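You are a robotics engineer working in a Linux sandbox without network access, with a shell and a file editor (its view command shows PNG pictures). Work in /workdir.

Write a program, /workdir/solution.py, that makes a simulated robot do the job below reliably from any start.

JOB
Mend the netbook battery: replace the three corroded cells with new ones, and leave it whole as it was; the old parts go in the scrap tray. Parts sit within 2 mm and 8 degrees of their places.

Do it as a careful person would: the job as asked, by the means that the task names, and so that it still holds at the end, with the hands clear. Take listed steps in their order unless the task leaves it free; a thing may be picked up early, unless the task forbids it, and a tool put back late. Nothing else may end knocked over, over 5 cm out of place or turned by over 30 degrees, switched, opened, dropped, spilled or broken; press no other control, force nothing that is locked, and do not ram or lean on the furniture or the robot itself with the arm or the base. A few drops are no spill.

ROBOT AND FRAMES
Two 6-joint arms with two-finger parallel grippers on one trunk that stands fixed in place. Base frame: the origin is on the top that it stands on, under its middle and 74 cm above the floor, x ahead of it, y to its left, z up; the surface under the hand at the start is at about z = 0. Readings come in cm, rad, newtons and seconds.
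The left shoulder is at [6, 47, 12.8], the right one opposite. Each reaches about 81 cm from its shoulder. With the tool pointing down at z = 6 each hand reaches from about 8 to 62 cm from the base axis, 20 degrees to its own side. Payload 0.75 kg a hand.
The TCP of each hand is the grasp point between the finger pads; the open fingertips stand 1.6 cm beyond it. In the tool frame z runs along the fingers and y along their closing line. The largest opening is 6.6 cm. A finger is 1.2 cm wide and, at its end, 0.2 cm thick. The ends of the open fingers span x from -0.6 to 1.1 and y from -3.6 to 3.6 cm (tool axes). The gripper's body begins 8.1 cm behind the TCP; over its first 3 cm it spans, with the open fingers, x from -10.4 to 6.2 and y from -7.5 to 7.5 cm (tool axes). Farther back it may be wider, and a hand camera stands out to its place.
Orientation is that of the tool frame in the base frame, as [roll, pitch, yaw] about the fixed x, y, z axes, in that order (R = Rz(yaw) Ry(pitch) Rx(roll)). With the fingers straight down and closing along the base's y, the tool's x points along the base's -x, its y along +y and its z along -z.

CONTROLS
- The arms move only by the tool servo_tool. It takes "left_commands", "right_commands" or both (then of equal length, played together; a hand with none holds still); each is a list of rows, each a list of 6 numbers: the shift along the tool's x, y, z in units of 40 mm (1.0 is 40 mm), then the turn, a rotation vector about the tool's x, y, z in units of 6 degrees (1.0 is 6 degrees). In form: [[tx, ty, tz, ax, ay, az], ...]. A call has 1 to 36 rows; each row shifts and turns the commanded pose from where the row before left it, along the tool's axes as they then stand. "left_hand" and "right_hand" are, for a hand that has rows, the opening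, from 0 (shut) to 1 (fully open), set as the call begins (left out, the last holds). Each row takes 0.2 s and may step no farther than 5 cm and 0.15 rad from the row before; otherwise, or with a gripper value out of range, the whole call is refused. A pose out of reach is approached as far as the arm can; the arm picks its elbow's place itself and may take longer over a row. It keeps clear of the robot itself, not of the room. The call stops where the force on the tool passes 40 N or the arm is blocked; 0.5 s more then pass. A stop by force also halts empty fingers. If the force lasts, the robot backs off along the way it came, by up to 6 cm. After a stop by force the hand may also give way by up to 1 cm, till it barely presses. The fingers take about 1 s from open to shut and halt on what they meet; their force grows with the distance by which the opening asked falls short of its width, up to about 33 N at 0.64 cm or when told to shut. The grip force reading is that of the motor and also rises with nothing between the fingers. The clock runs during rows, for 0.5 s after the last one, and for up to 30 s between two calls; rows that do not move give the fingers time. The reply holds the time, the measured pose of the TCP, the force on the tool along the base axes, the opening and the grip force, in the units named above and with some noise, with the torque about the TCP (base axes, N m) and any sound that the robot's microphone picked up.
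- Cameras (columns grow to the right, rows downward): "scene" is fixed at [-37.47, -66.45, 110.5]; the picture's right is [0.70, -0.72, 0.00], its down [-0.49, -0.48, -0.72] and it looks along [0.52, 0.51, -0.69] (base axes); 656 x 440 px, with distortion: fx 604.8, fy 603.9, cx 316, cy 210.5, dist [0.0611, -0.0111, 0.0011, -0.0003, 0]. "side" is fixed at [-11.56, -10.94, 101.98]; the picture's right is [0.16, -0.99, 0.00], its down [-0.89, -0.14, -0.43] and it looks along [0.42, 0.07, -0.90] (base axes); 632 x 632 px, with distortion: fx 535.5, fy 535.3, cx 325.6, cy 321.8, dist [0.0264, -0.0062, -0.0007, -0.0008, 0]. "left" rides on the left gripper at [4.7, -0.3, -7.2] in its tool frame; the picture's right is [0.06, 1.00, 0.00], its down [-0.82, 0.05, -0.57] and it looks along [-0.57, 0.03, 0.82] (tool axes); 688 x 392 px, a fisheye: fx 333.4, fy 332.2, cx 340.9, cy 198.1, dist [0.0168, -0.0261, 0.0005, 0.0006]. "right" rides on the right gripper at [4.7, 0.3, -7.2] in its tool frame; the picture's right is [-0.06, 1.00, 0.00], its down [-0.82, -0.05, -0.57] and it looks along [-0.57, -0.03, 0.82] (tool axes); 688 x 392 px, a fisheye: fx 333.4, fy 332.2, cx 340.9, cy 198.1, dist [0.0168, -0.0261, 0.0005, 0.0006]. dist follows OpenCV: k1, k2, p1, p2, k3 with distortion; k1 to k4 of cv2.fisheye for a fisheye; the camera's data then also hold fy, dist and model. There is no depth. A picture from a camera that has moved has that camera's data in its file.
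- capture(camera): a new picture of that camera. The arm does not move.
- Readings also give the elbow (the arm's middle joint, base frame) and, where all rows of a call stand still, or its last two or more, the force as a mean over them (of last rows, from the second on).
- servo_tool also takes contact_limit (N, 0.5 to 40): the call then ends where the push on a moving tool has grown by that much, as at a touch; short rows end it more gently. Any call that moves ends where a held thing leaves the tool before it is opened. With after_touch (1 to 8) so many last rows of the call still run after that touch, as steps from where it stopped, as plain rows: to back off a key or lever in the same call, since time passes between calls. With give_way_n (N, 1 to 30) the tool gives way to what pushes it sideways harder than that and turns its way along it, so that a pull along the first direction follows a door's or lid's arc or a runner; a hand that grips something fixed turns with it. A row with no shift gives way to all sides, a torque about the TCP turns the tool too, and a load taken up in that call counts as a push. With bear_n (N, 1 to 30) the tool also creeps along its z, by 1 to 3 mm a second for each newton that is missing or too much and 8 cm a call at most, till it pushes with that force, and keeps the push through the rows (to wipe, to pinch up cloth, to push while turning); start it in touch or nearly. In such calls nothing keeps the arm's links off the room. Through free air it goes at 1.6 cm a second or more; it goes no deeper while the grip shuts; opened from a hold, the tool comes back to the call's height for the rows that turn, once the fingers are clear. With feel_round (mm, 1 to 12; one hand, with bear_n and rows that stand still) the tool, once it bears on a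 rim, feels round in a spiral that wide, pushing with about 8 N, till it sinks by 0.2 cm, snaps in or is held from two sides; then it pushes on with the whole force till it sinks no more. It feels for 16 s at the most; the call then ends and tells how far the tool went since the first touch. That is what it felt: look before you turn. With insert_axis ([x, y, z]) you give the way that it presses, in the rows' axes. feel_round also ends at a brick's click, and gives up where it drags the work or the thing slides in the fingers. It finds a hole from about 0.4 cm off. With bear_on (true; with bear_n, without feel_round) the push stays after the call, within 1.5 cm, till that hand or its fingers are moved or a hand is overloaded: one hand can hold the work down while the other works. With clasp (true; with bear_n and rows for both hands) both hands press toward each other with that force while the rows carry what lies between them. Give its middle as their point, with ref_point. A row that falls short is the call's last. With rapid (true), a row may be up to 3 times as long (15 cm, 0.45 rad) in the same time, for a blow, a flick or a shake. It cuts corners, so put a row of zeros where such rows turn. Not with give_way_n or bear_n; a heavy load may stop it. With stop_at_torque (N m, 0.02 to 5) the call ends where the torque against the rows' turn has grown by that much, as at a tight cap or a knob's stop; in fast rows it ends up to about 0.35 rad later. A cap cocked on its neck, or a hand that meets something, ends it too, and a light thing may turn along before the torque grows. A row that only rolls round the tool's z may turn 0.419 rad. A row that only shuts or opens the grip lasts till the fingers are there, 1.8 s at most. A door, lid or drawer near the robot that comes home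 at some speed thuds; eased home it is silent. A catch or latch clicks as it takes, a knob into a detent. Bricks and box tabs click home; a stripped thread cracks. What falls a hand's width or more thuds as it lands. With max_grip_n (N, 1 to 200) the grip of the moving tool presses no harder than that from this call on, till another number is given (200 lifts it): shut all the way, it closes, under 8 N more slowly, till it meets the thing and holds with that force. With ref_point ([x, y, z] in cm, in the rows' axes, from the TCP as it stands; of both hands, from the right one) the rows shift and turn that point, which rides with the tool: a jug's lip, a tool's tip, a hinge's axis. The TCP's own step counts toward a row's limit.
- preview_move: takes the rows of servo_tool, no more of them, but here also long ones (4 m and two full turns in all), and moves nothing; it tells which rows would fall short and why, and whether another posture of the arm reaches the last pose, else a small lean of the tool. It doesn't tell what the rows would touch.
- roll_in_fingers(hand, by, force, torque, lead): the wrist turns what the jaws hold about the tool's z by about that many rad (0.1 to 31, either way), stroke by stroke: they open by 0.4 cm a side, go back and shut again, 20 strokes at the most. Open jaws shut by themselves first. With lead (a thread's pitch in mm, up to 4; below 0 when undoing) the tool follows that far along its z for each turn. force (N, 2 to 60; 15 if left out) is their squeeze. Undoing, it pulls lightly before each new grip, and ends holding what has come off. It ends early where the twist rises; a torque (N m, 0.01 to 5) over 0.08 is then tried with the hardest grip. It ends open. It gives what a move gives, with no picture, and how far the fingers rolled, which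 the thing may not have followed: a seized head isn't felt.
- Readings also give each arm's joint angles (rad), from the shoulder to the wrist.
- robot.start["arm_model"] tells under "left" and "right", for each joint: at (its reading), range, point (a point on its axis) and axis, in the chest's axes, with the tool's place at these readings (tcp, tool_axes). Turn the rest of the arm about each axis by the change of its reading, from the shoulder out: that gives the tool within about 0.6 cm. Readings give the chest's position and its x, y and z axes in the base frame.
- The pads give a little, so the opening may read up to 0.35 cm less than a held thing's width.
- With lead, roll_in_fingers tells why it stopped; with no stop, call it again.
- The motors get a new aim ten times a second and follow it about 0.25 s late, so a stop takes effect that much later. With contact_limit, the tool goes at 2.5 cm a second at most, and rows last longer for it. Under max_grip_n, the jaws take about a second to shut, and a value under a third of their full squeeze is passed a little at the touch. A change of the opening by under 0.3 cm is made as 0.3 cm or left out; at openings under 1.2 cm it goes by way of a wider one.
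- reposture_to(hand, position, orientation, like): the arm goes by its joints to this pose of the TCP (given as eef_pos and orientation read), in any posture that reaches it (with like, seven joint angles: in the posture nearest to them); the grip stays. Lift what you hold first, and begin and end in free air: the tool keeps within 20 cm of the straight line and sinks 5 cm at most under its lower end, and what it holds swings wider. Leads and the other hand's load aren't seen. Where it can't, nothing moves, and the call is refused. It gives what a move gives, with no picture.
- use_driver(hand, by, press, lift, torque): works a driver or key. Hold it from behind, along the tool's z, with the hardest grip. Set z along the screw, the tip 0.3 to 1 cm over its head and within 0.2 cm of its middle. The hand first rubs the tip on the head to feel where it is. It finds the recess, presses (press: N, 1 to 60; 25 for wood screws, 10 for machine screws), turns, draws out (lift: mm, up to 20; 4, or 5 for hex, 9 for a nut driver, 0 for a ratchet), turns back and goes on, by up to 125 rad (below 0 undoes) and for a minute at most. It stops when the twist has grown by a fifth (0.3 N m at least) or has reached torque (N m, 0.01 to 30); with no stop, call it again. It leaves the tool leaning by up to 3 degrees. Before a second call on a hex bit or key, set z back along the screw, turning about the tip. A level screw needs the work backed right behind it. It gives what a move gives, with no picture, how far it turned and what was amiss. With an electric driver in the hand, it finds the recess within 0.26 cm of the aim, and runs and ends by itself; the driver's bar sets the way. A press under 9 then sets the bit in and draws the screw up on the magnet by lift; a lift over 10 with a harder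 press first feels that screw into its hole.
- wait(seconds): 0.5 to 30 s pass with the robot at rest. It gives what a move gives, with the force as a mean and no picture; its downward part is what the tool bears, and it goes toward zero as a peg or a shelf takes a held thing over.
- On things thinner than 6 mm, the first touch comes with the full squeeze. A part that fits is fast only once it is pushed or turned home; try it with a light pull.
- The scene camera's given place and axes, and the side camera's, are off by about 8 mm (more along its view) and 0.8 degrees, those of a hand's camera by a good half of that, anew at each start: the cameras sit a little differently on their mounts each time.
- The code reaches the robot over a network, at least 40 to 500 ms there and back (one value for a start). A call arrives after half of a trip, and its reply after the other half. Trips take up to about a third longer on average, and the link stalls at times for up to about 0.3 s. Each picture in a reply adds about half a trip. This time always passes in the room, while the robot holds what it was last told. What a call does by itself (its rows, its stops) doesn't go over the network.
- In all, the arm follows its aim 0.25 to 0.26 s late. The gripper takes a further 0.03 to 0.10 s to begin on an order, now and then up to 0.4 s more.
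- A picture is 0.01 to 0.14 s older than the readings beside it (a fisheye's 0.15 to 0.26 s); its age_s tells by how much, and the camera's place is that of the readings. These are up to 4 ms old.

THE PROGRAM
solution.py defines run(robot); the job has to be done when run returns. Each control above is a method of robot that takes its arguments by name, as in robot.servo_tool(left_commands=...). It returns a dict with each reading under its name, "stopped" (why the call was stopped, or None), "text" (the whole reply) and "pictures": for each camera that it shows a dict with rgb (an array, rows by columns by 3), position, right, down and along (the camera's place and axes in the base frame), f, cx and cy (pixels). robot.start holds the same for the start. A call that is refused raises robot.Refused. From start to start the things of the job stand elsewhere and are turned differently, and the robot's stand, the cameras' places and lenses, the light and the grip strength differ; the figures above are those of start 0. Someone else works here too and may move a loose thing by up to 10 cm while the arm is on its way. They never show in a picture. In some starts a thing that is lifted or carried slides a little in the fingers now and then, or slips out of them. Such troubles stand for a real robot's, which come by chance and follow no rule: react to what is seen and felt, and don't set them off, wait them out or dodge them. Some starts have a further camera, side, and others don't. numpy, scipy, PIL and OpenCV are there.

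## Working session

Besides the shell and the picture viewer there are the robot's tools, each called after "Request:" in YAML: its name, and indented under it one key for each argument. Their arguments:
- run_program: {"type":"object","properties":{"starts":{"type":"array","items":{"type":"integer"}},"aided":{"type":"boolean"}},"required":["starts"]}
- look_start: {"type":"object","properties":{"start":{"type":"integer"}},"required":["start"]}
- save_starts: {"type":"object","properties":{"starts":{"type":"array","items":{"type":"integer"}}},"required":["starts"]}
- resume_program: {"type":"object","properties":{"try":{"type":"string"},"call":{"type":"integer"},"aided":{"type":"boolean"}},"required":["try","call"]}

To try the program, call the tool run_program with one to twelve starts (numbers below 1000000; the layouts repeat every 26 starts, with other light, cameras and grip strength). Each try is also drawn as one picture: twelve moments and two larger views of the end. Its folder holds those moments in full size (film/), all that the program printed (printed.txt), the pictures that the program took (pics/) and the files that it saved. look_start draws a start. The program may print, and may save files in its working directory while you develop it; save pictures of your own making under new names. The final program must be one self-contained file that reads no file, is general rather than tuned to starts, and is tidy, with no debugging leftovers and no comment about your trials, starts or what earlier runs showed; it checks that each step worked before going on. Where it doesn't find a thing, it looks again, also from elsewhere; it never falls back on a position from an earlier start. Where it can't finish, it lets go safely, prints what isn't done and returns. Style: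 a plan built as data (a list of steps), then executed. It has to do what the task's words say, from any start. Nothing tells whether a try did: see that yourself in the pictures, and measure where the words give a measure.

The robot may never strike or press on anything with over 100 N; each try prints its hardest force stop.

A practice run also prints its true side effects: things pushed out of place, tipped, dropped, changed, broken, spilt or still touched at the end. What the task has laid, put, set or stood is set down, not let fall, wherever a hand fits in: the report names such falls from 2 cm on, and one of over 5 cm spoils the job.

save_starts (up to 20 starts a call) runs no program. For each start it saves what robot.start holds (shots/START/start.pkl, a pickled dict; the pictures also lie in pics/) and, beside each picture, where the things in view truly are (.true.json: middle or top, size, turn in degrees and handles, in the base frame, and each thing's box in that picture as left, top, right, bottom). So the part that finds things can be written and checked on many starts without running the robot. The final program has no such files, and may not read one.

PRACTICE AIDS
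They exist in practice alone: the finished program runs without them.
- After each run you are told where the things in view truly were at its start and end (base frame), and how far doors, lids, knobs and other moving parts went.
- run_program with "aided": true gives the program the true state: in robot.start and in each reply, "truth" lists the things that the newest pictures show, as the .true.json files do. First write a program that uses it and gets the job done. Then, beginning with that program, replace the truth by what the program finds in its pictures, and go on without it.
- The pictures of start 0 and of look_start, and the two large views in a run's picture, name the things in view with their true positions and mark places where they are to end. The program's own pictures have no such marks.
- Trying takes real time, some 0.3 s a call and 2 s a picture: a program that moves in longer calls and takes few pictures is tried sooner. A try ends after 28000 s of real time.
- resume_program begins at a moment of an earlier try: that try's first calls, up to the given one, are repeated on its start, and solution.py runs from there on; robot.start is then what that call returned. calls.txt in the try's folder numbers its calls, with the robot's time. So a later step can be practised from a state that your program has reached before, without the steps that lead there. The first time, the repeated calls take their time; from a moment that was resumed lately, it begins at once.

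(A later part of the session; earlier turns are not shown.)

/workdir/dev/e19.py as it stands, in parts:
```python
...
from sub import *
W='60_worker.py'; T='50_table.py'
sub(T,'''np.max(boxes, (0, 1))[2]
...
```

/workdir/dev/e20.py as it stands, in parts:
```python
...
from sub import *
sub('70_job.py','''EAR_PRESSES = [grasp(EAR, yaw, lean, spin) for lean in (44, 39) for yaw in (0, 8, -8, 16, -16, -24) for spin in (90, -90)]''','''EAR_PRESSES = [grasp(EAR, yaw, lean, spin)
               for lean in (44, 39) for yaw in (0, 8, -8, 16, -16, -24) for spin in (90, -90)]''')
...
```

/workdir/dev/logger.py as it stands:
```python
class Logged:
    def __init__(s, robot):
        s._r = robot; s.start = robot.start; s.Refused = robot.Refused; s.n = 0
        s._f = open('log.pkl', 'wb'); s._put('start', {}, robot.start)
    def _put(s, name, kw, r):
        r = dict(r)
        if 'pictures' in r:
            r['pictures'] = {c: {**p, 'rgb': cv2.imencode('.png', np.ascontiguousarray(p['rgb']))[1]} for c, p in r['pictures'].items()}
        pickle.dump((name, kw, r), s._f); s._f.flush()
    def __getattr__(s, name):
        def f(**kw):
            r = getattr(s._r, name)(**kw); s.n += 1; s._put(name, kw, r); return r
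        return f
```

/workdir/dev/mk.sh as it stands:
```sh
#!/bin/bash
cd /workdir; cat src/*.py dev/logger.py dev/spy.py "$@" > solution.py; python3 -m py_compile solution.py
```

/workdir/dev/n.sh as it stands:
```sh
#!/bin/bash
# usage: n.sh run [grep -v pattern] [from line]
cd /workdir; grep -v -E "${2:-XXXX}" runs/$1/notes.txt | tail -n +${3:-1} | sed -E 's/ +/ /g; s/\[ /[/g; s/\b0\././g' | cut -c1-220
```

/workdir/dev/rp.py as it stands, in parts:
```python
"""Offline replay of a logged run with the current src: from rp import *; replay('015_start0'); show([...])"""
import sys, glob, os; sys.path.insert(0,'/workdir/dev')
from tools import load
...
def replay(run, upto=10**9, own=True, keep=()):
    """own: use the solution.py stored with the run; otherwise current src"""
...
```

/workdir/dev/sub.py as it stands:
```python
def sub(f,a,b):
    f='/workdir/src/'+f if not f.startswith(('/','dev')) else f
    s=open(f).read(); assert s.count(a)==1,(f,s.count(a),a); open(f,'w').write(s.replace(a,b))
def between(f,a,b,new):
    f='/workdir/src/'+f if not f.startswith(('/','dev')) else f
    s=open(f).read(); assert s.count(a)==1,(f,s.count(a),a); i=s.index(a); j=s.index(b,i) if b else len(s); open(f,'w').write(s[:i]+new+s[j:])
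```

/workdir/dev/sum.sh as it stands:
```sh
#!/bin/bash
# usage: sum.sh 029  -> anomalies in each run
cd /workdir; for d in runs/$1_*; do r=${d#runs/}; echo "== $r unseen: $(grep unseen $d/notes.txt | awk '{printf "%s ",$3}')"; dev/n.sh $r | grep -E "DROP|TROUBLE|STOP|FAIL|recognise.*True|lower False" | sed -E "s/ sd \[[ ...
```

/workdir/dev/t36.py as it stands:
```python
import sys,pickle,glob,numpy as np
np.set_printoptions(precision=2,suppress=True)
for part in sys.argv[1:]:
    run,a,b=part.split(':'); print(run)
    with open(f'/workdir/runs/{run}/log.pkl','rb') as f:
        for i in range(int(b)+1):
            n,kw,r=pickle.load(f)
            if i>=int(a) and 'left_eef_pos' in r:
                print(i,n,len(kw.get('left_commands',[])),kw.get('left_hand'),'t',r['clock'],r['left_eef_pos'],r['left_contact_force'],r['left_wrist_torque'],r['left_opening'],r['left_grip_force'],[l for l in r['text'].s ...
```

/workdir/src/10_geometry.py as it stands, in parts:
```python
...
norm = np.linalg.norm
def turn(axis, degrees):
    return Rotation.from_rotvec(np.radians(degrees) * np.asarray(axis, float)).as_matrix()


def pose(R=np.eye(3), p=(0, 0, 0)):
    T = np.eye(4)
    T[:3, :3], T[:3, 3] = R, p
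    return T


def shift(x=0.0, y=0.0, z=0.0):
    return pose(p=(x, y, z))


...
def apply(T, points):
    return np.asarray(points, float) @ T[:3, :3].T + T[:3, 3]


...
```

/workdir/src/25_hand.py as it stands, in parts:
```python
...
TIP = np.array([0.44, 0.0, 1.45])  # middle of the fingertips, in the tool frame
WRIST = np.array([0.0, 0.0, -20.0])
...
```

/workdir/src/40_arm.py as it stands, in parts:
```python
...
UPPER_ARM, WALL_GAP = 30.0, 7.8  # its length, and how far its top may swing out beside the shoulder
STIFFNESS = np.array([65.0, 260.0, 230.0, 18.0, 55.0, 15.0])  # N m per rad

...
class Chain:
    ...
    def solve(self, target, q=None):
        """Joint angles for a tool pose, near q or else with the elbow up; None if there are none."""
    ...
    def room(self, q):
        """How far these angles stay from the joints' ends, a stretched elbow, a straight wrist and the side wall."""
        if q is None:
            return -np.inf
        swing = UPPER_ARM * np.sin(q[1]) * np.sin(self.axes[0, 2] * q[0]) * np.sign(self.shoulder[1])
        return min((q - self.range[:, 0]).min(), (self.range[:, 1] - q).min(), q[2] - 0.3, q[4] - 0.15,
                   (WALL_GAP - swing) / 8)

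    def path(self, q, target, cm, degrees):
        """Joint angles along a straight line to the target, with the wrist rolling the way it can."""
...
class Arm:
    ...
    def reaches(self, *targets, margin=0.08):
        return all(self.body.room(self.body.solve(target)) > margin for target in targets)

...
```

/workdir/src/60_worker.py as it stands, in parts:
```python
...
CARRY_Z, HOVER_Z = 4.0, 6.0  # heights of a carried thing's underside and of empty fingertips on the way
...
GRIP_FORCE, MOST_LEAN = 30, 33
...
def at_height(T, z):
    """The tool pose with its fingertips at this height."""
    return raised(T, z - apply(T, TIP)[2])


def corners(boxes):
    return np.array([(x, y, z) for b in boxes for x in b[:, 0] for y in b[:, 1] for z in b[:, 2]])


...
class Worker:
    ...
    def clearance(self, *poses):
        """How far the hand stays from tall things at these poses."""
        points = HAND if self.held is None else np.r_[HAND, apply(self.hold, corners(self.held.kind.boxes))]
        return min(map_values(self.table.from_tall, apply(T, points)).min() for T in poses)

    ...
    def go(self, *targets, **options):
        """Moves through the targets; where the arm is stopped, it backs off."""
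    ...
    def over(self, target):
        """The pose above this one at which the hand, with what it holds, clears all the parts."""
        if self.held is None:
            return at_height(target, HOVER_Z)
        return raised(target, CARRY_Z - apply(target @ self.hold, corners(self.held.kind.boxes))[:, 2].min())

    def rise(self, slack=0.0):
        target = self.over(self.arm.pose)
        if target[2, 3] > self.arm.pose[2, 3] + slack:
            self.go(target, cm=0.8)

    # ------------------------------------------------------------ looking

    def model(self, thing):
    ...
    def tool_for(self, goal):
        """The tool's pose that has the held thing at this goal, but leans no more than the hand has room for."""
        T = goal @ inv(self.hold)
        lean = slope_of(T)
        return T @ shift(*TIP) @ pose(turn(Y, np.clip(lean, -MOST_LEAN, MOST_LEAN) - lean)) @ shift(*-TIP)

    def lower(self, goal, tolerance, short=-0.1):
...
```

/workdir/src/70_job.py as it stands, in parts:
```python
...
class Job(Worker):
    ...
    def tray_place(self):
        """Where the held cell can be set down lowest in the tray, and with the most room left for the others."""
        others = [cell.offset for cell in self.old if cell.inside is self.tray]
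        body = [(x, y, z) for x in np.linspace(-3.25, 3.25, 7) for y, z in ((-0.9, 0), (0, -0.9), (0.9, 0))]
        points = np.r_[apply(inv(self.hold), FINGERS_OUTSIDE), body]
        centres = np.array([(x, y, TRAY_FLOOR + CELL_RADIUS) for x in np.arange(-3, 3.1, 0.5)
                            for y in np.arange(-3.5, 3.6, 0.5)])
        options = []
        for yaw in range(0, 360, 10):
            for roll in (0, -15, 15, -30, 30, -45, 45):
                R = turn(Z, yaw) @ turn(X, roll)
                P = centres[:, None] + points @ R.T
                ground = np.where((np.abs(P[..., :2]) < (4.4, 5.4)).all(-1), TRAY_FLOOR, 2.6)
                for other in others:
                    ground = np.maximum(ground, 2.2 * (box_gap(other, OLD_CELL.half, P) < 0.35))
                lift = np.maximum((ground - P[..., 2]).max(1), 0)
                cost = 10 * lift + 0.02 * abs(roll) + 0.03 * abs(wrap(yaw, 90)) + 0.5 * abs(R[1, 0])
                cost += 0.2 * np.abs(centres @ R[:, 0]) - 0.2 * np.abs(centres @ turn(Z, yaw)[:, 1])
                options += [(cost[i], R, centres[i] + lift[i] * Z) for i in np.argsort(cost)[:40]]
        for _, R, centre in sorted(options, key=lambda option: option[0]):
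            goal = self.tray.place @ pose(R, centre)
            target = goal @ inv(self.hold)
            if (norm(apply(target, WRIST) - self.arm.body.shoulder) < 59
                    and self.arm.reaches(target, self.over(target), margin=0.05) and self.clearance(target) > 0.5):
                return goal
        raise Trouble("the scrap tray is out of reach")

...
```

```bash
cd /workdir; sed -n 85,103p runs/040_start183/notes.txt; python3 dev/t36.py 040_start183:178:184 2>&1 | head -40; tail -8 runs/040_start183/calls.txt | cut -c1-250; dev/sum.sh 040 160
```

```text
[164]   refit scrap tray OK (23.15 -10.35 -0.08 y120.7 p0.0) sh 1.00 iv 0.98 n 157 sd [0.01 0.01 0.03] d [ 0.05 -0.02 -0.08  0.02  0.   -0.02]
[164]   unseen 0.02
[164] STEP put corroded cell 3 in the scrap tray t 350
[166]   refit case OK (20.57 17.68 0.03 y-89.7 p0.0) sh 0.99 iv 0.88 n 165 sd [0.02 0.01 0.04] d [-0.05 -0.05  0.03  0.02 -0.03  0.02]
[168]   refit case OK (20.56 17.63 0.05 y-89.7 p0.0) sh 1.00 iv 0.39 n 67 sd [0.05 0.03 0.07] d [ 0.05 -0.01  0.05  0.01  0.06  0.02]
[169]    settle l z 2.63 [ 0.04 -0.08  0.08  0.12]
[170]   refit case OK (20.56 17.62 0.07 y-89.7 p0.0) sh 1.00 iv 0.30 n 53 sd [0.03 0.02 0.05] d [ 0.01 -0.    0.01  0.01 -0.03 -0.01]
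[171]    settle l z 2.45 [-0.   -0.01  0.04 -0.3 ]
[173]    grip (2.05,) 2.07
[175]    grip (0,) 1.68
[177]   hold corroded cell w 1.68 sh 0.89 iv 0.75 n 72 sd [0.03 0.01 0.05] d [-0.01  0.    0.05 -0.   -2.53 -0.03]
[179]   hold corroded cell w 1.68 sh 0.78 iv 0.76 n 65 sd [0.02 0.01 0.05] d [-0.09  0.01  0.02 -0.    4.38  0.21]
[179]   refit scrap tray OK (23.17 -10.31 -0.12 y120.6 p0.0) sh 0.96 iv 0.29 n 44 sd [0.08 0.02 0.02] d [ 0.02 -0.03 -0.12  0.01  0.04 -0.06]
[181]    settle l z 2.86 [ 0.09  0.08 -0.08 -0.09]
[183]   hold corroded cell w 1.68 sh 0.86 iv 0.75 n 69 sd [0.02 0.01 0.04] d [ 0.06 -0.02 -0.09  0.   -3.17 -0.1 ]
[183]   lower True (22.66 -9.45 1.18 y-59.4 p0.0) [0.16 0.08 0.19 2.4 ]
[184]    grip (2.35,) 2.38
[184] TROUBLE a pose is out of reach ['scrap:1588', 'let_go:1313', 'rise:1136', 'go:1089', 'move:665', 'path:567']
[184] RECOVER
040_start183
178 servo_tool 24 None t 375.2 [22.77, -9.63, 5.59] [-6.8, 25.4, -2.6] [-0.27, -0.1, 0.02] 1.68 31.2 []
180 servo_tool 28 None t 382.6 [23.14, -8.88, 5.09] [-1.2, 5.1, -3.9] [-0.16, -0.08, 0.0] 1.68 31.6 []
181 servo_tool 3 None t 384.1 [22.86, -9.11, 4.57] [-2.2, 4.3, -5.2] [-0.27, 0.0, -0.02] 1.68 30.4 []
182 servo_tool 10 None t 387.0 [22.93, -9.11, 2.58] [4.2, -15.3, -1.5] [0.22, 0.16, 0.01] 1.68 30.9 []
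184 servo_tool 3 0.3560606060606061 t 389.3 [22.95, -9.07, 2.11] [8.4, -30.6, -2.5] [0.25, 0.1, 0.03] 2.38 0.1 []
177 369.0 s capture
178 375.2 s servo_tool
179 375.6 s capture
180 382.6 s servo_tool
181 384.1 s servo_tool
182 387.0 s servo_tool
183 387.4 s capture
184 389.3 s servo_tool
== 040_start182 unseen: -0.01 -0.10 -0.24 -0.24 
[203] lower False (26.87 11.55 1.23 y-87.1) [.42 .04 .68 13.87]
== 040_start183 unseen: -0.06 0.02 
[70] lower False (6.00 18.00 .00 y-70.6) [.13 .03 .37 .76]
[76] lower False (-2.00 19.00 .00 y-70.5) [.25 .08 .33 .37]
[84] lower False (9.00 -7.00 .00 y-115.1) [.03 .09 .35 .79]
[184] TROUBLE a pose is out of reach ['scrap:1588', 'let_go:1313', 'rise:1136', 'go:1089', 'move:665', 'path:567']
[184] TROUBLE a pose is out of reach ['recover:1710', 'free_hands:1703', 'rise:1136', 'go:1089', 'move:665', 'path:567']
[184] TROUBLE a pose is out of reach ['recover:1710', 'free_hands:1703', 'rise:1136', 'go:1089', 'move:665', 'path:567']
[184] TROUBLE a pose is out of reach ['recover:1710', 'free_hands:1703', 'rise:1136', 'go:1089', 'move:665', 'path:567']
[184] TROUBLE a pose is out of reach ['give_up:1719', 'free_hands:1703', 'rise:1136', 'go:1089', 'move:665', 'path:567']
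[184] TROUBLE a pose is out of reach ['recover:1710', 'free_hands:1703', 'rise:1136', 'go:1089', 'move:665', 'path:567']
[184] TROUBLE a pose is out of reach ['recover:1710', 'free_hands:1703', 'rise:1136', 'go:1089', 'move:665', 'path:567']
[184] TROUBLE a pose is out of reach ['recover:1710', 'free_hands:1703', 'rise:1136', 'go:1089', 'move:665', 'path:567']
== 040_start184 unseen: -0.03 -0.02 -0.20 -0.15 
== 040_start185 unseen: -0.03 -0.14 -0.21 -0.24 
== 040_start186 unseen: -0.06 -0.18 -0.18 -0.20 
== 040_start187 unseen: 0.01 -0.06 0.04 0.04 
== 040_start188 unseen: -0.08 -0.14 -0.22 -0.20 
== 040_start189 unseen: -0.04 -0.01 0.00 0.00 
[210] STOP left stopped in row 35 (left hand): the held thing left the tool; the commanded pose is now the measured one []
[210] TROUBLE the new cell slipped out of the fingers ['fit_cell:1637', 'seat:1346', 'watch:1232', 'travel:1125', 'go:1090', 'check_hold:1067']
[214] recognise new cell True (24.59 16.75 .85 y-148.0)
== 040_start190 unseen: 0.02 -0.07 -0.15 -0.17 
[158] refit scrap tray FAIL (38.24 -5.41 -.03 y105.6) sh .22 iv .39 n 54
== 040_start191 unseen: 0.00 -0.09 -0.22 -0.15 
[208] refit new cell FAIL (21.15 45.30 .87 y-93.2) sh .00 iv 1.00 n 0
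[210] recognise new cell True (17.24 36.89 .88 y-102.6)
== 040_start192 unseen: -0.07 0.07 0.09 0.08 -0.12 -0.12 
[153] STOP left stopped in row 5 (left hand): the held thing left the tool; the commanded pose is now the measured one []
[153] TROUBLE the corroded cell slipped out of the fingers ['scrap:1575', 'take:1286', 'rise:1136', 'go:1090', 'check_hold:1067']
[159] recognise corroded cell True (35.83 24.42 .93 y-91.0)
[161] refit corroded cell FAIL (35.83 24.42 .93 y-91.0) sh .57 iv 1.00 n 73
[163] recognise corroded cell True (35.83 24.40 .90 y-91.3)
[175] STOP left stopped in row 7 (left hand): the held thing left the tool; the commanded pose is now the measured one []
[175] TROUBLE the corroded cell slipped out of the fingers ['scrap:1575', 'take:1286', 'rise:1136', 'go:1090', 'check_hold:1067']
[181] recognise corroded cell True (36.01 24.62 .26 y-89.5 p-6.6)
[306] lower False (36.02 24.36 1.27 y-90.5) [.31 .07 .76 15.44]
[355] lower False (35.70 17.49 2.15 y-89.4) [.17 .31 .69 .41]
== 040_start193 unseen: 0.02 0.09 0.03 0.02 
```

```bash
cd /workdir; cat > dev/t40.py <<'E'
import sys; sys.path.insert(0,'/workdir/dev')
from rp import *
import numpy as np
np.set_printoptions(precision=3, suppress=True, linewidth=160)
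import builtins
G=replay('040_start183',184,own=True,keep=[])
job=G['_job']; arm=job.arm
p=builtins.print
p('q',arm.q,'room',arm.body.room(arm.q)); p(arm.body.range.T)
T=arm.pose; p(T)
for dz in (0,1,2,3,4,5,5.5,6):
    t=G['raised'](T,dz); q=arm.body.solve(t); q2=arm.body.solve(t,arm.q)
    p(dz,q,arm.body.room(q),q2)
p(job.over(T)[2,3]-T[2,3])
E
python3 dev/t40.py 2>&1 | tail -22
```

```text
put corroded cell 3 in the scrap tray: a pose is out of reach
let go: a pose is out of reach
let go: a pose is out of reach
let go: a pose is out of reach
let go: a pose is out of reach
Not done: put corroded cell 3 in the scrap tray; read the pole marks; lay n
q [ 1.29  1.03  0.58 -0.03  1.55 -2.94] room 0.11232926853444258
[[-3.05 -1.82  0.03 -3.05 -1.83 -3.05]
 [ 3.05  1.22  3.11  3.05  2.2   3.05]]
[[ 0.51 -0.86  0.01 22.49]
 [-0.86 -0.51 -0.   -9.21]
 [ 0.   -0.   -1.    1.93]
 [ 0.    0.    0.    1.  ]]
0 [ 1.29  1.03  0.58 -0.03  1.55 -2.94] 0.11232926854826442 [ 1.29  1.03  0.58 -0.03  1.55 -2.94]
1 [ 1.29  1.03  0.55 -0.03  1.58 -2.94] 0.11219154927592134 [ 1.29  1.03  0.55 -0.03  1.58 -2.94]
2 [ 1.29  1.03  0.51 -0.03  1.61 -2.94] 0.1120405055100413 [ 1.29  1.03  0.51 -0.03  1.61 -2.94]
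3 [ 1.29  1.04  0.47 -0.03  1.65 -2.94] 0.11187033017381376 [ 1.29  1.04  0.47 -0.03  1.65 -2.94]
4 [ 1.29  1.05  0.41 -0.03  1.7  -2.94] 0.1069472908079509 [ 1.29  1.05  0.41 -0.03  1.7  -2.94]
5 [ 1.29  1.08  0.31 -0.03  1.76 -2.94] 0.014834993282877684 [ 1.29  1.08  0.31 -0.03  1.76 -2.94]
5.5 None -inf None
6 None -inf None
5.518883906838168
```

```bash
cd /workdir; cp -r src dev/src_040; cat > /tmp/e.py <<'E'
import sys; sys.path.insert(0,'/workdir/dev')
from sub import *
sub('60_worker.py','''def corners(boxes):''','''def tilted(T, axis, degrees):
    """The tool pose turned about its fingertips."""
    return T @ shift(*TIP) @ pose(turn(axis, degrees)) @ shift(*-TIP)


def corners(boxes):''')
sub('60_worker.py','''    def rise(self, slack=0.0):
        target = self.over(self.arm.pose)
        if target[2, 3] > self.arm.pose[2, 3] + slack:
            self.go(target, cm=0.8)
''','''    def rise(self, slack=0.0):
        """Takes the fingertips straight up; at the end of the arm's reach the hand tilts a little on the way."""
        target = self.over(self.arm.pose)
        if target[2, 3] > self.arm.pose[2, 3] + slack:
            options = (tilted(target, axis, angle) for angle in (0, 4, 8, 16) for axis in (X, -X, Y, -Y, Z, -Z))
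            self.go(next((T for T in options if self.arm.reaches(T, margin=0.02)), target), cm=0.8)
''')
sub('60_worker.py','''        return T @ shift(*TIP) @ pose(turn(Y, np.clip(lean, -MOST_LEAN, MOST_LEAN) - lean)) @ shift(*-TIP)
''','''        return tilted(T, Y, np.clip(lean, -MOST_LEAN, MOST_LEAN) - lean)
''')
sub('70_job.py','''            if (norm(apply(target, WRIST) - self.arm.body.shoulder) < 59
                    and self.arm.reaches(target, self.over(target), margin=0.05) and self.clearance(target) > 0.5):
''','''            if (norm(apply(target, WRIST) - self.arm.body.shoulder) < 59 and self.clearance(target) > 0.5
                    and self.arm.reaches(target, at_height(target, HOVER_Z), margin=0.05)):
''')
E
python3 /tmp/e.py; dev/mk.sh; awk 'length>120' src/*.py; cat >> dev/t40.py <<'E'
for dz in (0,5): p(np.linalg.norm(G['apply'](G['raised'](T,dz),G['WRIST'])-arm.body.shoulder))
E
python3 dev/t40.py 2>&1 | tail -32; cat src/10_geometry.py src/25_hand.py src/30_models.py
```

```text
put corroded cell 3 in the scrap tray: a pose is out of reach
put corroded cell 3 in the scrap tray: a pose is out of reach
put corroded cell 3 in the scrap tray: a pose is out of reach
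put corroded cell 3 in the scrap tray: a pose is out of reach
let go: a pose is out of reach
let go: a pose is out of reach
let go: a pose is out of reach
let go: a pose is out of reach
Not done: put corroded cell 3 in the scrap tray; read the pole marks; lay n
q [ 1.29  1.03  0.58 -0.03  1.55 -2.94] room 0.11232926853444258
[[-3.05 -1.82  0.03 -3.05 -1.83 -3.05]
 [ 3.05  1.22  3.11  3.05  2.2   3.05]]
[[ 0.51 -0.86  0.01 22.49]
 [-0.86 -0.51 -0.   -9.21]
 [ 0.   -0.   -1.    1.93]
 [ 0.    0.    0.    1.  ]]
0 [ 1.29  1.03  0.58 -0.03  1.55 -2.94] 0.11232926854826442 [ 1.29  1.03  0.58 -0.03  1.55 -2.94]
1 [ 1.29  1.03  0.55 -0.03  1.58 -2.94] 0.11219154927592134 [ 1.29  1.03  0.55 -0.03  1.58 -2.94]
2 [ 1.29  1.03  0.51 -0.03  1.61 -2.94] 0.1120405055100413 [ 1.29  1.03  0.51 -0.03  1.61 -2.94]
3 [ 1.29  1.04  0.47 -0.03  1.65 -2.94] 0.11187033017381376 [ 1.29  1.04  0.47 -0.03  1.65 -2.94]
4 [ 1.29  1.05  0.41 -0.03  1.7  -2.94] 0.1069472908079509 [ 1.29  1.05  0.41 -0.03  1.7  -2.94]
5 [ 1.29  1.08  0.31 -0.03  1.76 -2.94] 0.014834993282877684 [ 1.29  1.08  0.31 -0.03  1.76 -2.94]
5.5 None -inf None
6 None -inf None
5.518883906838168
59.23762286676507
60.21039027413088
# ---------------------------------------------------------------- geometry

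X, Y, Z = np.eye(3)
inv = np.linalg.inv
norm = np.linalg.norm


def turn(axis, degrees):
    return Rotation.from_rotvec(np.radians(degrees) * np.asarray(axis, float)).as_matrix()


def pose(R=np.eye(3), p=(0, 0, 0)):
    T = np.eye(4)
    T[:3, :3], T[:3, 3] = R, p
    return T


def shift(x=0.0, y=0.0, z=0.0):
    return pose(p=(x, y, z))


def flat(x, y, yaw, z=0.0):
    return pose(turn(Z, yaw), (x, y, z))


def from_twist(v):
    return pose(Rotation.from_rotvec(v[3:]).as_matrix(), v[:3])


def to_twist(T):
    return np.r_[T[:3, 3], Rotation.from_matrix(T[:3, :3]).as_rotvec()]


def apply(T, points):
    return np.asarray(points, float) @ T[:3, :3].T + T[:3, 3]


def unit(v):
    return v / (norm(v, axis=-1, keepdims=True) + 1e-12)


def yaw_of(T):
    return np.degrees(np.arctan2(T[1, 0], T[0, 0]))


def wrap(degrees, period=360.0):
    return (degrees + period / 2) % period - period / 2


def levelled(T):
    return flat(T[0, 3], T[1, 3], yaw_of(T), T[2, 3])


def slope_of(T):
    return np.degrees(np.arcsin(np.clip(T[2, 0], -1, 1)))


def unrolled(T):
    return levelled(T) @ pose(turn(Y, -slope_of(T)))


def raised(T, cm):
    return shift(z=cm) @ T


def apart(A, B):
    return norm(A[:2, 3] - B[:2, 3])


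def spread(cm, degrees):
    """Standard deviations of a pose, as a twist."""
    return np.r_[np.broadcast_to(cm, 3), np.radians(np.broadcast_to(degrees, 3))]


# ---------------------------------------------------------------- the hand as its camera sees it

TIP = np.array([0.44, 0.0, 1.45])  # middle of the fingertips, in the tool frame
WRIST = np.array([0.0, 0.0, -20.0])
FINGER_SHAPE = np.array([(-0.1, 0, 1.425), (0.98, -0.14, 1.425), (1.78, 0.97, -2), (2.1, 1.5, -3.5),
                         (2.4, 1.4, -3.9), (2.5, 4.4, -4.3), (2.5, 6, -6), (-1.5, 6, -7), (-1.5, 0, -7),
                         (-1.12, 0, -4.5), (-0.69, 0, -2)])
SHUT_FINGERS = [box((-0.3, 1.2), 0.5, (0.4, 1.5)), box((-0.9, 1.9), 1.3, (-3, 0.4))]


def open_fingers(_eye):
    edges = Edges()
    for side in (-1, 1):
        tip, top, back, root, knee = (FINGER_SHAPE[[0, 1, 2, 9, 10]] + 3.3 * Y) * (1, side, 1)
        edges += (line(tip, tip + 1.08 * X, -Z, "finger", 0.06) + line(tip, knee, X, "finger", 0.15)
                  + line(knee, root, X, "finger", 0.2) + line(top, back, -X, "finger", 0.15))
    return edges


def fit_mount(view, stated):
    """The camera's true pose in the tool frame, from a picture of the open fingers."""
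    found = search_pose(view, inv(stated), open_fingers, {0: (1.4, 0.08), 1: (1.2, 0.08), 2: (1.6, 0.12)})
    fit = fit_pose(view, inv(stated), open_fingers, spread(0.4, 0.4), found)
    return inv(fit.T), fit.share


def finger_mask(view, mount, opening):
    mask = np.zeros(view.raw.shape[:2], np.uint8)
    rim = np.concatenate([np.linspace(a, b, 6)[:-1] for a, b in zip(FINGER_SHAPE, np.roll(FINGER_SHAPE, -1, 0))])
    for side in (-1, 1):
        uv = view.project(apply(inv(mount), (rim + opening / 2 * Y) * (1, side, 1)))
        cv2.fillPoly(mask, [np.rint(uv).astype(np.int32)], 1)
    return cv2.dilate(mask, np.ones((5, 5))) > 0
# ---------------------------------------------------------------- the parts
# Each part's x runs along it, towards the plus end. A cell's origin is its middle, the others' their underside.

CELL_RADIUS, CAP_RADIUS, CELL_END, CELL_BAND = 0.9, 0.72, 3.25, 2.5
SEAT_X, SEAT_Z, MARK_X, FLOOR_Z = (6.9, 0.0, -6.9), 1.18, 2.28, 0.26
TRAY_FLOOR, CELL_AREA = 0.4, 10.5  # the area is that of a cell's wrapper, seen from above
BOARD_SEAT, LID_SEAT = shift(z=2.1), shift(z=0.9)

CELL_BOXES = [box(3.25, CELL_RADIUS, CELL_RADIUS)]
PLATE, BLOCK = box(7.92, 0.9, (0, 0.15)), box(1.5, 0.705, (0.15, 0.93))
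LID_BOXES = [box(11.1, 1.79, (0, 2.45))]
EARS = [box((11 * end, 13.58 * end), 1.275, (0, 0.85)) for end in (-1, 1)]
END_WALLS = [box((10.35 * end, 10.79 * end), 1.52, (0, 1.76)) for end in (-1, 1)]
CASE_BOXES = [box(11.1, 1.795, (0, 0.85))] + EARS + END_WALLS
PACK_BOXES = [box(11.1, 1.79, (0, 3.35))] + EARS
DIVIDERS = [box((x - 0.25, x + 0.25), 0.85, (0, 2.85)) for x in (-3.45, 3.45)]
TRAY_BOXES = [box(5.5, 6.5, (0, 2.4))]
SIDE_WALLS = [box(11.1, (1.0 * side, 1.8 * side), (0, 1.0)) for side in (-1, 1)]


def label(z):
    return rectangle(-6.03, 6.03, -1.317, 1.317, z, "white")


def plus_mark(x, arm=0.495, half=0.147):
    edges, centre = Edges(), np.array([x, 0, FLOOR_Z])
    for u, v in ((X, Y), (-X, Y), (Y, X), (-Y, X)):
        edges += line(centre + arm * u - half * v, centre + arm * u + half * v, -u, "red", 0.1, 0.07)
        for side in (-v, v):
            edges += line(centre + half * (u + side), centre + arm * u + half * side, -side, "red", 0.1, 0.07)
    return edges


def pole_marks(x, side):
    plus, minus = x + MARK_X * side, x - MARK_X * side
    return plus_mark(plus) + rectangle(minus - 0.507, minus + 0.507, -0.146, 0.146, FLOOR_Z, "white", 0.15, 0.1)


def pack_model(eye):
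    return outline(PACK_BOXES, eye, "dark") + label(3.45)


def lid_model(eye):
    return outline(LID_BOXES, eye, "dark") + label(2.55)


def case_model(contents, poles=()):
    """The open case with these boxes in it; poles says for each seat to which side of it its plus mark lies."""
    contents = contents + DIVIDERS
    marks = sum((pole_marks(x, side) for x, side in zip(SEAT_X, poles)), Edges())
    return lambda eye: (outline(CASE_BOXES, eye, "dark", contents)
                        + unhidden(marks, eye, contents + END_WALLS + SIDE_WALLS))


def tray_model(eye):
    """The straight parts of the rim, where no outer wall shows below them."""
    edges = rectangle(-5.5, 5.5, -6.5, 6.5, 2.4, "red", 0.25, 0.25)
    straight = (np.abs(edges.P[:, :2]) < (4.3, 5.3)).any(1)
    return edges[straight & (((edges.P - eye) * edges.inward).sum(1) < 0.15 * (eye[2] - 2.4))]


def board_model(eye):
    rings = sum((arc(np.array([x, 0, 0.15]), X, Y, 0.46, "gold", 20) for x in (-3.45, 3.45)), Edges())
    return (unhidden(outline([PLATE], eye, "green") + rings, eye, [BLOCK])
            + outline([BLOCK], eye, "white", step=0.2, end_step=0.12))


def cell_model(wrapper):
    """A cell whose wrapper shows edges of this kind."""

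    def model(eye):
        up = unit(eye * (0, 1, 1))
        across = np.cross(up, X)
        limb = np.degrees(np.arccos(min(CELL_RADIUS / norm(eye[1:]), 0.9)))
        near_half, far_half = (20 - limb, limb - 20), (limb + 20, 340 - limb)
        edges = arc(CELL_BAND * X, up, across, CELL_RADIUS, "red", 12, X, near_half)
        edges += arc((0.06 - CELL_END) * X, up, across, CAP_RADIUS if eye[0] < -CELL_END - 1 else CELL_RADIUS - 0.02,
                     wrapper, 12, X, near_half)
        edges += arc((CELL_END - 0.02) * X, up, across, CELL_RADIUS - 0.02, "red", 12, -X,
                     far_half if eye[0] > CELL_END else near_half)
        for angle in np.radians((-limb, limb)):
            out = np.cos(angle) * up + np.sin(angle) * across
            ends = [x * X + CELL_RADIUS * out for x in (-CELL_END, CELL_BAND, CELL_END)]
            edges += line(ends[0], ends[1], -out, wrapper, 0.2) + line(ends[1], ends[2], -out, "red", 0.15)
        return edges

    return model
```

```bash
cd /workdir; cat > /tmp/e.py <<'E'
import sys; sys.path.insert(0,'/workdir/dev')
from sub import *
sub('70_job.py','''            if (norm(apply(target, WRIST) - self.arm.body.shoulder) < 59 and self.clearance(target) > 0.5
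                    and self.arm.reaches(target, at_height(target, HOVER_Z), margin=0.05)):
''','''            above = at_height(target, HOVER_Z)
            if (norm(apply(above, WRIST) - self.arm.body.shoulder) < WRIST_REACH and self.clearance(target) > 0.5
                    and self.arm.reaches(target, above, margin=0.05)):
''')
sub('40_arm.py','''STIFFNESS =''','''WRIST_REACH = 59.8  # from the shoulder, with the elbow all but straight
STIFFNESS =''')
E
python3 /tmp/e.py; dev/mk.sh; awk 'length>120' src/*.py; python3 -c "import ast;ast.parse(open('solution.py').read())"
```

```text
(no output)
```

Request:
run_program:
  starts: [183,194,195,196,197,198,199,200,201,202,203,209]

```text
start 183: the program ran to its end; ended at 690 s after 337 calls; force stops 0; side effects: none; picture: runs/041_start183/film.png
truly, at the start (base frame, cm): green cell middle [25.7, 35.4, 0.9], turned -139.0 degrees; green cell middle [27.4, 20.0, 0.9], turned 59.0 degrees; green cell middle [11.5, 28.5, 0.9], turned 61.0 degrees; battery lid middle [20.6, 18.0, 2.2], turned -90.0 degrees; scrap tray top [23.5, -10.0, 0.4], turned -59.0 degrees; cell rest middle [25.4, 43.0, 0.7], turned -82.0 degrees; battery case middle [20.6, 18.0, 1.4], turned -90.0 degrees; battery leaflet middle [49.1, 15.0, 13.3], turned -95.0 degrees; scrap tray middle [23.5, -10.0, 1.2], turned -59.0 degrees
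truly, at the end (base frame, cm): green cell middle [20.9, 24.5, 1.2], turned -89.0 degrees; green cell middle [20.9, 10.7, 1.1], turned -90.0 degrees; green cell middle [20.9, 17.6, 1.2], turned -90.0 degrees; battery lid middle [20.9, 17.6, 2.2], turned -90.0 degrees; corroded cell middle [23.0, -9.7, 1.3], turned 120.0 degrees; corroded cell middle [26.7, -8.4, 1.3], turned -58.0 degrees; corroded cell middle [21.0, -11.9, 1.3], turned -59.0 degrees; scrap tray top [23.6, -10.0, 0.4], turned -59.0 degrees; cell rest middle [25.4, 43.0, 0.7], turned -82.0 degrees; battery case middle [20.9, 17.6, 1.4], turned -90.0 degrees; battery leaflet middle [49.1, 15.0, 13.3], turned -95.0 degrees; scrap tray middle [23.6, -10.0, 1.2], turned -59.0 degrees
The battery is mended.

start 194: the program ran to its end; ended at 538 s after 346 calls; force stops 0; side effects: none; picture: runs/041_start194/film.png
truly, at the start (base frame, cm): green cell middle [44.4, 34.6, 0.9], turned -117.0 degrees; green cell middle [43.5, 15.3, 0.9], turned 133.0 degrees; green cell middle [39.5, 49.8, 0.9], turned -175.0 degrees; battery lid middle [30.6, 18.0, 2.2], turned -90.0 degrees; scrap tray top [32.2, -8.3, 0.4], turned -115.0 degrees; cell rest middle [32.6, 41.5, 0.7], turned -90.0 degrees; battery case middle [30.6, 18.0, 1.4], turned -90.0 degrees; battery leaflet middle [60.0, 11.1, 13.3], turned -95.0 degrees; scrap tray middle [32.2, -8.3, 1.2], turned -115.0 degrees
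truly, at the end (base frame, cm): green cell middle [30.9, 17.7, 1.2], turned -89.0 degrees; green cell middle [30.9, 10.9, 1.2], turned -89.0 degrees; green cell middle [30.7, 24.7, 1.2], turned -89.0 degrees; battery lid middle [30.8, 17.8, 2.2], turned -89.0 degrees; corroded cell middle [33.6, -9.1, 1.3], turned -124.0 degrees; corroded cell middle [35.9, -9.9, 1.3], turned -114.0 degrees; corroded cell middle [29.5, -6.9, 1.3], turned -116.0 degrees; scrap tray top [32.2, -8.3, 0.4], turned -115.0 degrees; battery case middle [30.8, 17.8, 1.4], turned -89.0 degrees; cell rest middle [32.6, 41.5, 0.7], turned -90.0 degrees; scrap tray middle [32.2, -8.3, 1.2], turned -115.0 degrees; battery leaflet middle [60.0, 11.1, 13.3], turned -95.0 degrees
The battery is mended.

start 195: the program ran to its end; ended at 566 s after 374 calls; force stops 0; side effects: none; picture: runs/041_start195/film.png
truly, at the start (base frame, cm): green cell middle [22.1, 45.5, 0.9], turned 42.0 degrees; green cell middle [21.8, 29.6, 0.9], turned -31.0 degrees; green cell middle [50.0, 34.1, 0.9], turned -162.0 degrees; battery lid middle [30.6, 18.0, 2.2], turned -90.0 degrees; scrap tray top [21.9, -6.6, 0.4], turned -101.0 degrees; cell rest middle [32.6, 41.5, 0.7], turned -90.0 degrees; battery case middle [30.6, 18.0, 1.4], turned -90.0 degrees
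truly, at the end (base frame, cm): green cell middle [31.1, 24.4, 1.2], turned -90.0 degrees; green cell middle [31.2, 10.6, 1.2], turned -89.0 degrees; green cell middle [31.1, 17.5, 1.2], turned -89.0 degrees; battery lid middle [31.1, 17.5, 2.2], turned -89.0 degrees; corroded cell middle [22.1, -6.8, 1.3], turned -100.0 degrees; corroded cell middle [25.0, -7.4, 1.3], turned -101.0 degrees; corroded cell middle [18.6, -6.1, 1.3], turned -101.0 degrees; scrap tray top [21.9, -6.6, 0.4], turned -101.0 degrees; cell rest middle [32.6, 41.5, 0.7], turned -90.0 degrees; battery case middle [31.1, 17.5, 1.4], turned -89.0 degrees; scrap tray middle [21.9, -6.6, 1.2], turned -101.0 degrees; battery leaflet middle [56.0, 6.8, 13.3], turned -104.0 degrees
put the board back: the board slipped out of the fingers
The battery is mended.

start 196: the program ran to its end; ended at 581 s after 365 calls; force stops 0; side effects: none; picture: runs/041_start196/film.png
truly, at the start (base frame, cm): green cell middle [23.7, 37.1, 0.9], turned -159.0 degrees; green cell middle [46.3, 10.9, 0.9], turned 86.0 degrees; green cell middle [42.6, 24.9, 0.9], turned 42.0 degrees; battery lid middle [35.6, 18.0, 2.2], turned -90.0 degrees; scrap tray top [42.4, -9.4, 0.4], turned -76.0 degrees; scrap tray middle [42.4, -9.4, 1.2], turned -76.0 degrees; cell rest middle [37.6, 41.5, 0.7], turned -90.0 degrees; battery case middle [35.6, 18.0, 1.4], turned -90.0 degrees; battery leaflet middle [66.3, 20.8, 13.3], turned -90.0 degrees
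truly, at the end (base frame, cm): green cell middle [36.1, 22.4, 1.1], turned -90.0 degrees; green cell middle [36.2, 8.7, 1.1], turned -90.0 degrees; green cell middle [36.2, 15.6, 1.2], turned -90.0 degrees; battery lid middle [36.2, 15.6, 2.2], turned -90.0 degrees; corroded cell middle [46.9, -8.4, 1.3], turned -77.0 degrees; corroded cell middle [40.7, -9.2, 1.3], turned -82.0 degrees; corroded cell middle [38.8, -10.0, 1.3], turned -79.0 degrees; scrap tray top [42.4, -9.8, 0.4], turned -78.0 degrees; cell rest middle [37.6, 41.5, 0.7], turned -90.0 degrees; battery case middle [36.2, 15.6, 1.4], turned -90.0 degrees; scrap tray middle [42.4, -9.8, 1.2], turned -78.0 degrees; battery leaflet middle [66.3, 20.8, 13.3], turned -90.0 degrees
The battery is mended.

start 197: the program ran to its end; ended at 502 s after 343 calls; force stops 0; side effects: none; picture: runs/041_start197/film.png
truly, at the start (base frame, cm): green cell middle [18.5, 8.5, 0.9], turned -12.0 degrees; green cell middle [26.7, 33.0, 0.9], turned -10.0 degrees; green cell middle [18.5, 32.3, 0.9], turned -161.0 degrees; battery lid middle [30.6, 18.0, 2.2], turned -90.0 degrees; scrap tray top [19.2, -1.9, 0.4], turned -84.0 degrees; cell rest middle [31.6, 41.3, 0.7], turned -112.0 degrees; battery leaflet middle [56.2, 27.8, 13.3], turned -95.0 degrees; battery case middle [30.6, 18.0, 1.4], turned -90.0 degrees
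truly, at the end (base frame, cm): green cell middle [30.5, 11.1, 1.2], turned -90.0 degrees; green cell middle [30.4, 17.9, 1.1], turned -90.0 degrees; green cell middle [30.4, 24.8, 1.1], turned -89.0 degrees; battery lid middle [30.4, 18.0, 2.2], turned -90.0 degrees; corroded cell middle [19.3, -1.6, 1.3], turned 96.0 degrees; corroded cell middle [22.2, -1.6, 1.3], turned -84.0 degrees; corroded cell middle [16.3, -1.9, 1.3], turned 95.0 degrees; scrap tray top [19.2, -1.9, 0.4], turned -84.0 degrees; cell rest middle [31.6, 41.3, 0.7], turned -112.0 degrees; battery case middle [30.4, 18.0, 1.4], turned -90.0 degrees; battery leaflet middle [56.2, 27.8, 13.3], turned -95.0 degrees; scrap tray middle [19.2, -1.9, 1.2], turned -84.0 degrees
The battery is mended.

start 198: the program ran to its end; ended at 600 s after 372 calls; force stops 0; side effects: none; picture: runs/041_start198/film.png
truly, at the start (base frame, cm): green cell middle [33.4, 24.2, 0.9], turned 54.0 degrees; green cell middle [4.5, 27.1, 0.9], turned -2.0 degrees; green cell middle [40.5, 44.1, 0.9], turned -45.0 degrees; battery lid middle [25.6, 18.0, 2.2], turned -90.0 degrees; scrap tray top [28.0, -10.9, 0.4], turned -116.0 degrees; scrap tray middle [28.0, -10.9, 1.2], turned -116.0 degrees; battery case middle [25.6, 18.0, 1.4], turned -90.0 degrees; cell rest middle [27.6, 41.5, 0.7], turned -90.0 degrees; battery leaflet middle [56.5, 18.0, 13.3], turned -90.0 degrees
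truly, at the end (base frame, cm): green cell middle [26.2, 10.5, 1.2], turned -89.0 degrees; green cell middle [26.2, 17.3, 1.2], turned -89.0 degrees; green cell middle [26.1, 24.3, 1.2], turned -89.0 degrees; battery lid middle [26.2, 17.4, 2.2], turned -89.0 degrees; corroded cell middle [28.8, -10.8, 1.3], turned -116.0 degrees; corroded cell middle [31.9, -13.2, 1.3], turned -116.0 degrees; corroded cell middle [25.5, -9.9, 1.3], turned -117.0 degrees; scrap tray top [28.1, -11.0, 0.4], turned -116.0 degrees; cell rest middle [27.6, 41.5, 0.7], turned -90.0 degrees; battery case middle [26.2, 17.4, 1.4], turned -89.0 degrees; scrap tray middle [28.1, -11.0, 1.2], turned -116.0 degrees; battery leaflet middle [56.5, 18.0, 13.3], turned -90.0 degrees
lay new cell 2 in, red end to plus: the new cell is not where it was
The battery is mended.

start 199: the program ran to its end; ended at 498 s after 352 calls; force stops 0; side effects: none; picture: runs/041_start199/film.png
truly, at the start (base frame, cm): green cell middle [46.4, 22.9, 0.9], turned -168.0 degrees; green cell middle [19.9, 31.9, 0.9], turned 137.0 degrees; green cell middle [44.7, 35.2, 0.9], turned -39.0 degrees; battery lid middle [35.6, 28.0, 2.2], turned -90.0 degrees; scrap tray top [34.7, 0.5, 0.4], turned -76.0 degrees; cell rest middle [37.6, 51.5, 0.7], turned -90.0 degrees; battery case middle [35.6, 28.0, 1.4], turned -90.0 degrees
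truly, at the end (base frame, cm): green cell middle [36.1, 20.6, 1.2], turned -88.0 degrees; green cell middle [35.7, 34.3, 1.1], turned -88.0 degrees; green cell middle [35.9, 27.4, 1.2], turned -88.0 degrees; battery lid middle [35.9, 27.4, 2.2], turned -88.0 degrees; corroded cell middle [35.3, 0.3, 1.3], turned -75.0 degrees; corroded cell middle [38.1, 1.2, 1.3], turned -76.0 degrees; corroded cell middle [29.6, -1.0, 1.3], turned -76.0 degrees; scrap tray top [34.7, 0.4, 0.4], turned -76.0 degrees; battery case middle [35.9, 27.4, 1.4], turned -88.0 degrees; cell rest middle [37.6, 51.5, 0.7], turned -90.0 degrees; scrap tray middle [34.7, 0.4, 1.2], turned -76.0 degrees; battery leaflet middle [63.9, 15.2, 13.3], turned -88.0 degrees
The battery is mended.

start 200: the program ran to its end; ended at 556 s after 342 calls; force stops 0; side effects: none; picture: runs/041_start200/film.png
truly, at the start (base frame, cm): green cell middle [6.7, 31.2, 0.9], turned 105.0 degrees; green cell middle [38.4, 44.6, 0.9], turned -111.0 degrees; green cell middle [13.0, 22.8, 0.9], turned 131.0 degrees; battery lid middle [25.6, 23.0, 2.2], turned -90.0 degrees; scrap tray top [29.6, -0.5, 0.4], turned -106.0 degrees; cell rest middle [27.6, 46.5, 0.7], turned -90.0 degrees; battery leaflet middle [55.4, 30.6, 13.3], turned -95.0 degrees; battery case middle [25.6, 23.0, 1.4], turned -90.0 degrees
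truly, at the end (base frame, cm): green cell middle [25.5, 22.7, 1.2], turned -90.0 degrees; green cell middle [25.6, 29.6, 1.1], turned -90.0 degrees; green cell middle [25.5, 15.8, 1.2], turned -90.0 degrees; battery lid middle [25.6, 22.7, 2.2], turned -90.0 degrees; corroded cell middle [29.9, -0.7, 1.3], turned -106.0 degrees; corroded cell middle [32.8, -1.6, 1.3], turned -106.0 degrees; corroded cell middle [25.8, 0.4, 1.3], turned 73.0 degrees; scrap tray top [29.6, -0.5, 0.4], turned -106.0 degrees; battery case middle [25.6, 22.7, 1.4], turned -90.0 degrees; cell rest middle [27.6, 46.5, 0.7], turned -90.0 degrees; battery leaflet middle [55.4, 30.6, 13.3], turned -95.0 degrees; scrap tray middle [29.6, -0.5, 1.2], turned -106.0 degrees
The battery is mended.

start 201: the program ran to its end; ended at 608 s after 352 calls; force stops 0; side effects: none; picture: runs/041_start201/film.png
truly, at the start (base frame, cm): green cell middle [37.3, 42.1, 0.9], turned -106.0 degrees; green cell middle [11.5, 34.3, 0.9], turned -135.0 degrees; green cell middle [34.9, 22.1, 0.9], turned 14.0 degrees; battery lid middle [25.6, 28.0, 2.2], turned -90.0 degrees; scrap tray top [21.4, 2.7, 0.4], turned -59.0 degrees; battery case middle [25.6, 28.0, 1.4], turned -90.0 degrees; battery leaflet middle [52.9, 38.2, 13.3], turned -94.0 degrees; cell rest middle [27.6, 51.5, 0.7], turned -90.0 degrees; scrap tray middle [21.4, 2.7, 1.2], turned -59.0 degrees
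truly, at the end (base frame, cm): green cell middle [25.4, 34.6, 1.2], turned -89.0 degrees; green cell middle [25.5, 27.7, 1.2], turned -89.0 degrees; green cell middle [25.7, 20.8, 1.2], turned -89.0 degrees; battery lid middle [25.5, 27.7, 2.2], turned -89.0 degrees; corroded cell middle [21.9, 3.3, 1.3], turned 121.0 degrees; corroded cell middle [24.2, 4.5, 1.3], turned 121.0 degrees; corroded cell middle [18.1, 0.9, 1.3], turned 122.0 degrees; scrap tray top [21.4, 2.7, 0.4], turned -59.0 degrees; battery case middle [25.5, 27.7, 1.4], turned -89.0 degrees; battery leaflet middle [52.9, 38.2, 13.3], turned -94.0 degrees; cell rest middle [27.6, 51.5, 0.7], turned -90.0 degrees; scrap tray middle [21.4, 2.7, 1.2], turned -59.0 degrees
lay new cell 1 in, red end to plus: the new cell is not where it was
The battery is mended.

start 202: the program ran to its end; ended at 545 s after 358 calls; force stops 0; side effects: none; picture: runs/041_start202/film.png
truly, at the start (base frame, cm): green cell middle [43.4, 28.4, 0.9], turned 112.0 degrees; green cell middle [23.8, 32.4, 0.9], turned 176.0 degrees; green cell middle [22.6, 17.0, 0.9], turned 109.0 degrees; battery lid middle [35.6, 18.0, 2.2], turned -90.0 degrees; scrap tray top [40.3, -10.3, 0.4], turned -129.0 degrees; cell rest middle [37.6, 41.5, 0.7], turned -90.0 degrees; scrap tray middle [40.3, -10.3, 1.2], turned -129.0 degrees; battery case middle [35.6, 18.0, 1.4], turned -90.0 degrees; battery leaflet middle [65.7, 20.6, 13.3], turned -90.0 degrees
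truly, at the end (base frame, cm): green cell middle [35.6, 17.6, 1.2], turned -90.0 degrees; green cell middle [35.5, 24.4, 1.2], turned -90.0 degrees; green cell middle [35.7, 10.7, 1.1], turned -90.0 degrees; battery lid middle [35.6, 17.6, 2.2], turned -90.0 degrees; corroded cell middle [39.5, -11.1, 1.3], turned -110.0 degrees; corroded cell middle [43.6, -11.4, 1.3], turned -111.0 degrees; corroded cell middle [36.0, -7.3, 1.3], turned -126.0 degrees; scrap tray top [39.7, -10.1, 0.4], turned -128.0 degrees; battery case middle [35.6, 17.6, 1.4], turned -90.0 degrees; cell rest middle [37.6, 41.5, 0.7], turned -90.0 degrees; scrap tray middle [39.7, -10.1, 1.2], turned -128.0 degrees; battery leaflet middle [65.7, 20.6, 13.3], turned -90.0 degrees
put the board back: the board is not where it was
The battery is mended.

start 203: the program ran to its end; ended at 477 s after 344 calls; force stops 0; side effects: none; picture: runs/041_start203/film.png
truly, at the start (base frame, cm): green cell middle [10.7, 31.2, 0.9], turned 0.0 degrees; green cell middle [12.9, 20.6, 0.9], turned -161.0 degrees; green cell middle [37.7, 26.2, 0.9], turned 78.0 degrees; battery lid middle [30.6, 18.0, 2.2], turned -90.0 degrees; scrap tray top [33.9, -11.3, 0.4], turned -96.0 degrees; scrap tray middle [33.9, -11.3, 1.2], turned -96.0 degrees; battery case middle [30.6, 18.0, 1.4], turned -90.0 degrees; cell rest middle [32.6, 41.5, 0.7], turned -90.0 degrees; battery leaflet middle [57.0, 14.4, 13.3], turned -92.0 degrees
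truly, at the end (base frame, cm): green cell middle [30.7, 24.7, 1.2], turned -89.0 degrees; green cell middle [30.8, 17.8, 1.2], turned -89.0 degrees; green cell middle [31.0, 10.9, 1.2], turned -89.0 degrees; battery lid middle [30.9, 17.8, 2.2], turned -89.0 degrees; corroded cell middle [35.0, -11.6, 1.3], turned -105.0 degrees; corroded cell middle [37.8, -12.1, 1.3], turned -96.0 degrees; corroded cell middle [31.2, -11.2, 1.3], turned -96.0 degrees; scrap tray top [34.4, -11.6, 0.4], turned -96.0 degrees; battery case middle [30.9, 17.8, 1.4], turned -89.0 degrees; cell rest middle [32.6, 41.5, 0.7], turned -90.0 degrees; scrap tray middle [34.4, -11.6, 1.2], turned -96.0 degrees; battery leaflet middle [57.0, 14.4, 13.3], turned -92.0 degrees
The battery is mended.

start 209: the program ran to its end; ended at 593 s after 350 calls; force stops 0; side effects: none; picture: runs/041_start209/film.png
truly, at the start (base frame, cm): green cell middle [25.7, 35.4, 0.9], turned -139.0 degrees; green cell middle [27.4, 20.0, 0.9], turned 59.0 degrees; green cell middle [11.5, 28.5, 0.9], turned 61.0 degrees; battery lid middle [20.6, 18.0, 2.2], turned -90.0 degrees; scrap tray top [23.5, -10.0, 0.4], turned -59.0 degrees; cell rest middle [25.4, 43.0, 0.7], turned -82.0 degrees; battery leaflet middle [49.1, 15.0, 13.3], turned -95.0 degrees; battery case middle [20.6, 18.0, 1.4], turned -90.0 degrees; scrap tray middle [23.5, -10.0, 1.2], turned -59.0 degrees
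truly, at the end (base frame, cm): green cell middle [21.2, 23.8, 1.2], turned -89.0 degrees; green cell middle [21.3, 10.1, 1.2], turned -89.0 degrees; green cell middle [21.2, 17.0, 1.2], turned -89.0 degrees; battery lid middle [21.2, 16.9, 2.2], turned -89.0 degrees; corroded cell middle [22.9, -9.4, 1.3], turned 122.0 degrees; corroded cell middle [26.3, -8.6, 1.3], turned -59.0 degrees; corroded cell middle [21.1, -11.7, 1.3], turned -59.0 degrees; scrap tray top [23.5, -10.0, 0.4], turned -59.0 degrees; cell rest middle [25.4, 43.0, 0.7], turned -82.0 degrees; battery case middle [21.2, 16.9, 1.4], turned -89.0 degrees; battery leaflet middle [49.1, 15.0, 13.3], turned -95.0 degrees; scrap tray middle [23.5, -10.0, 1.2], turned -59.0 degrees
The battery is mended.
```

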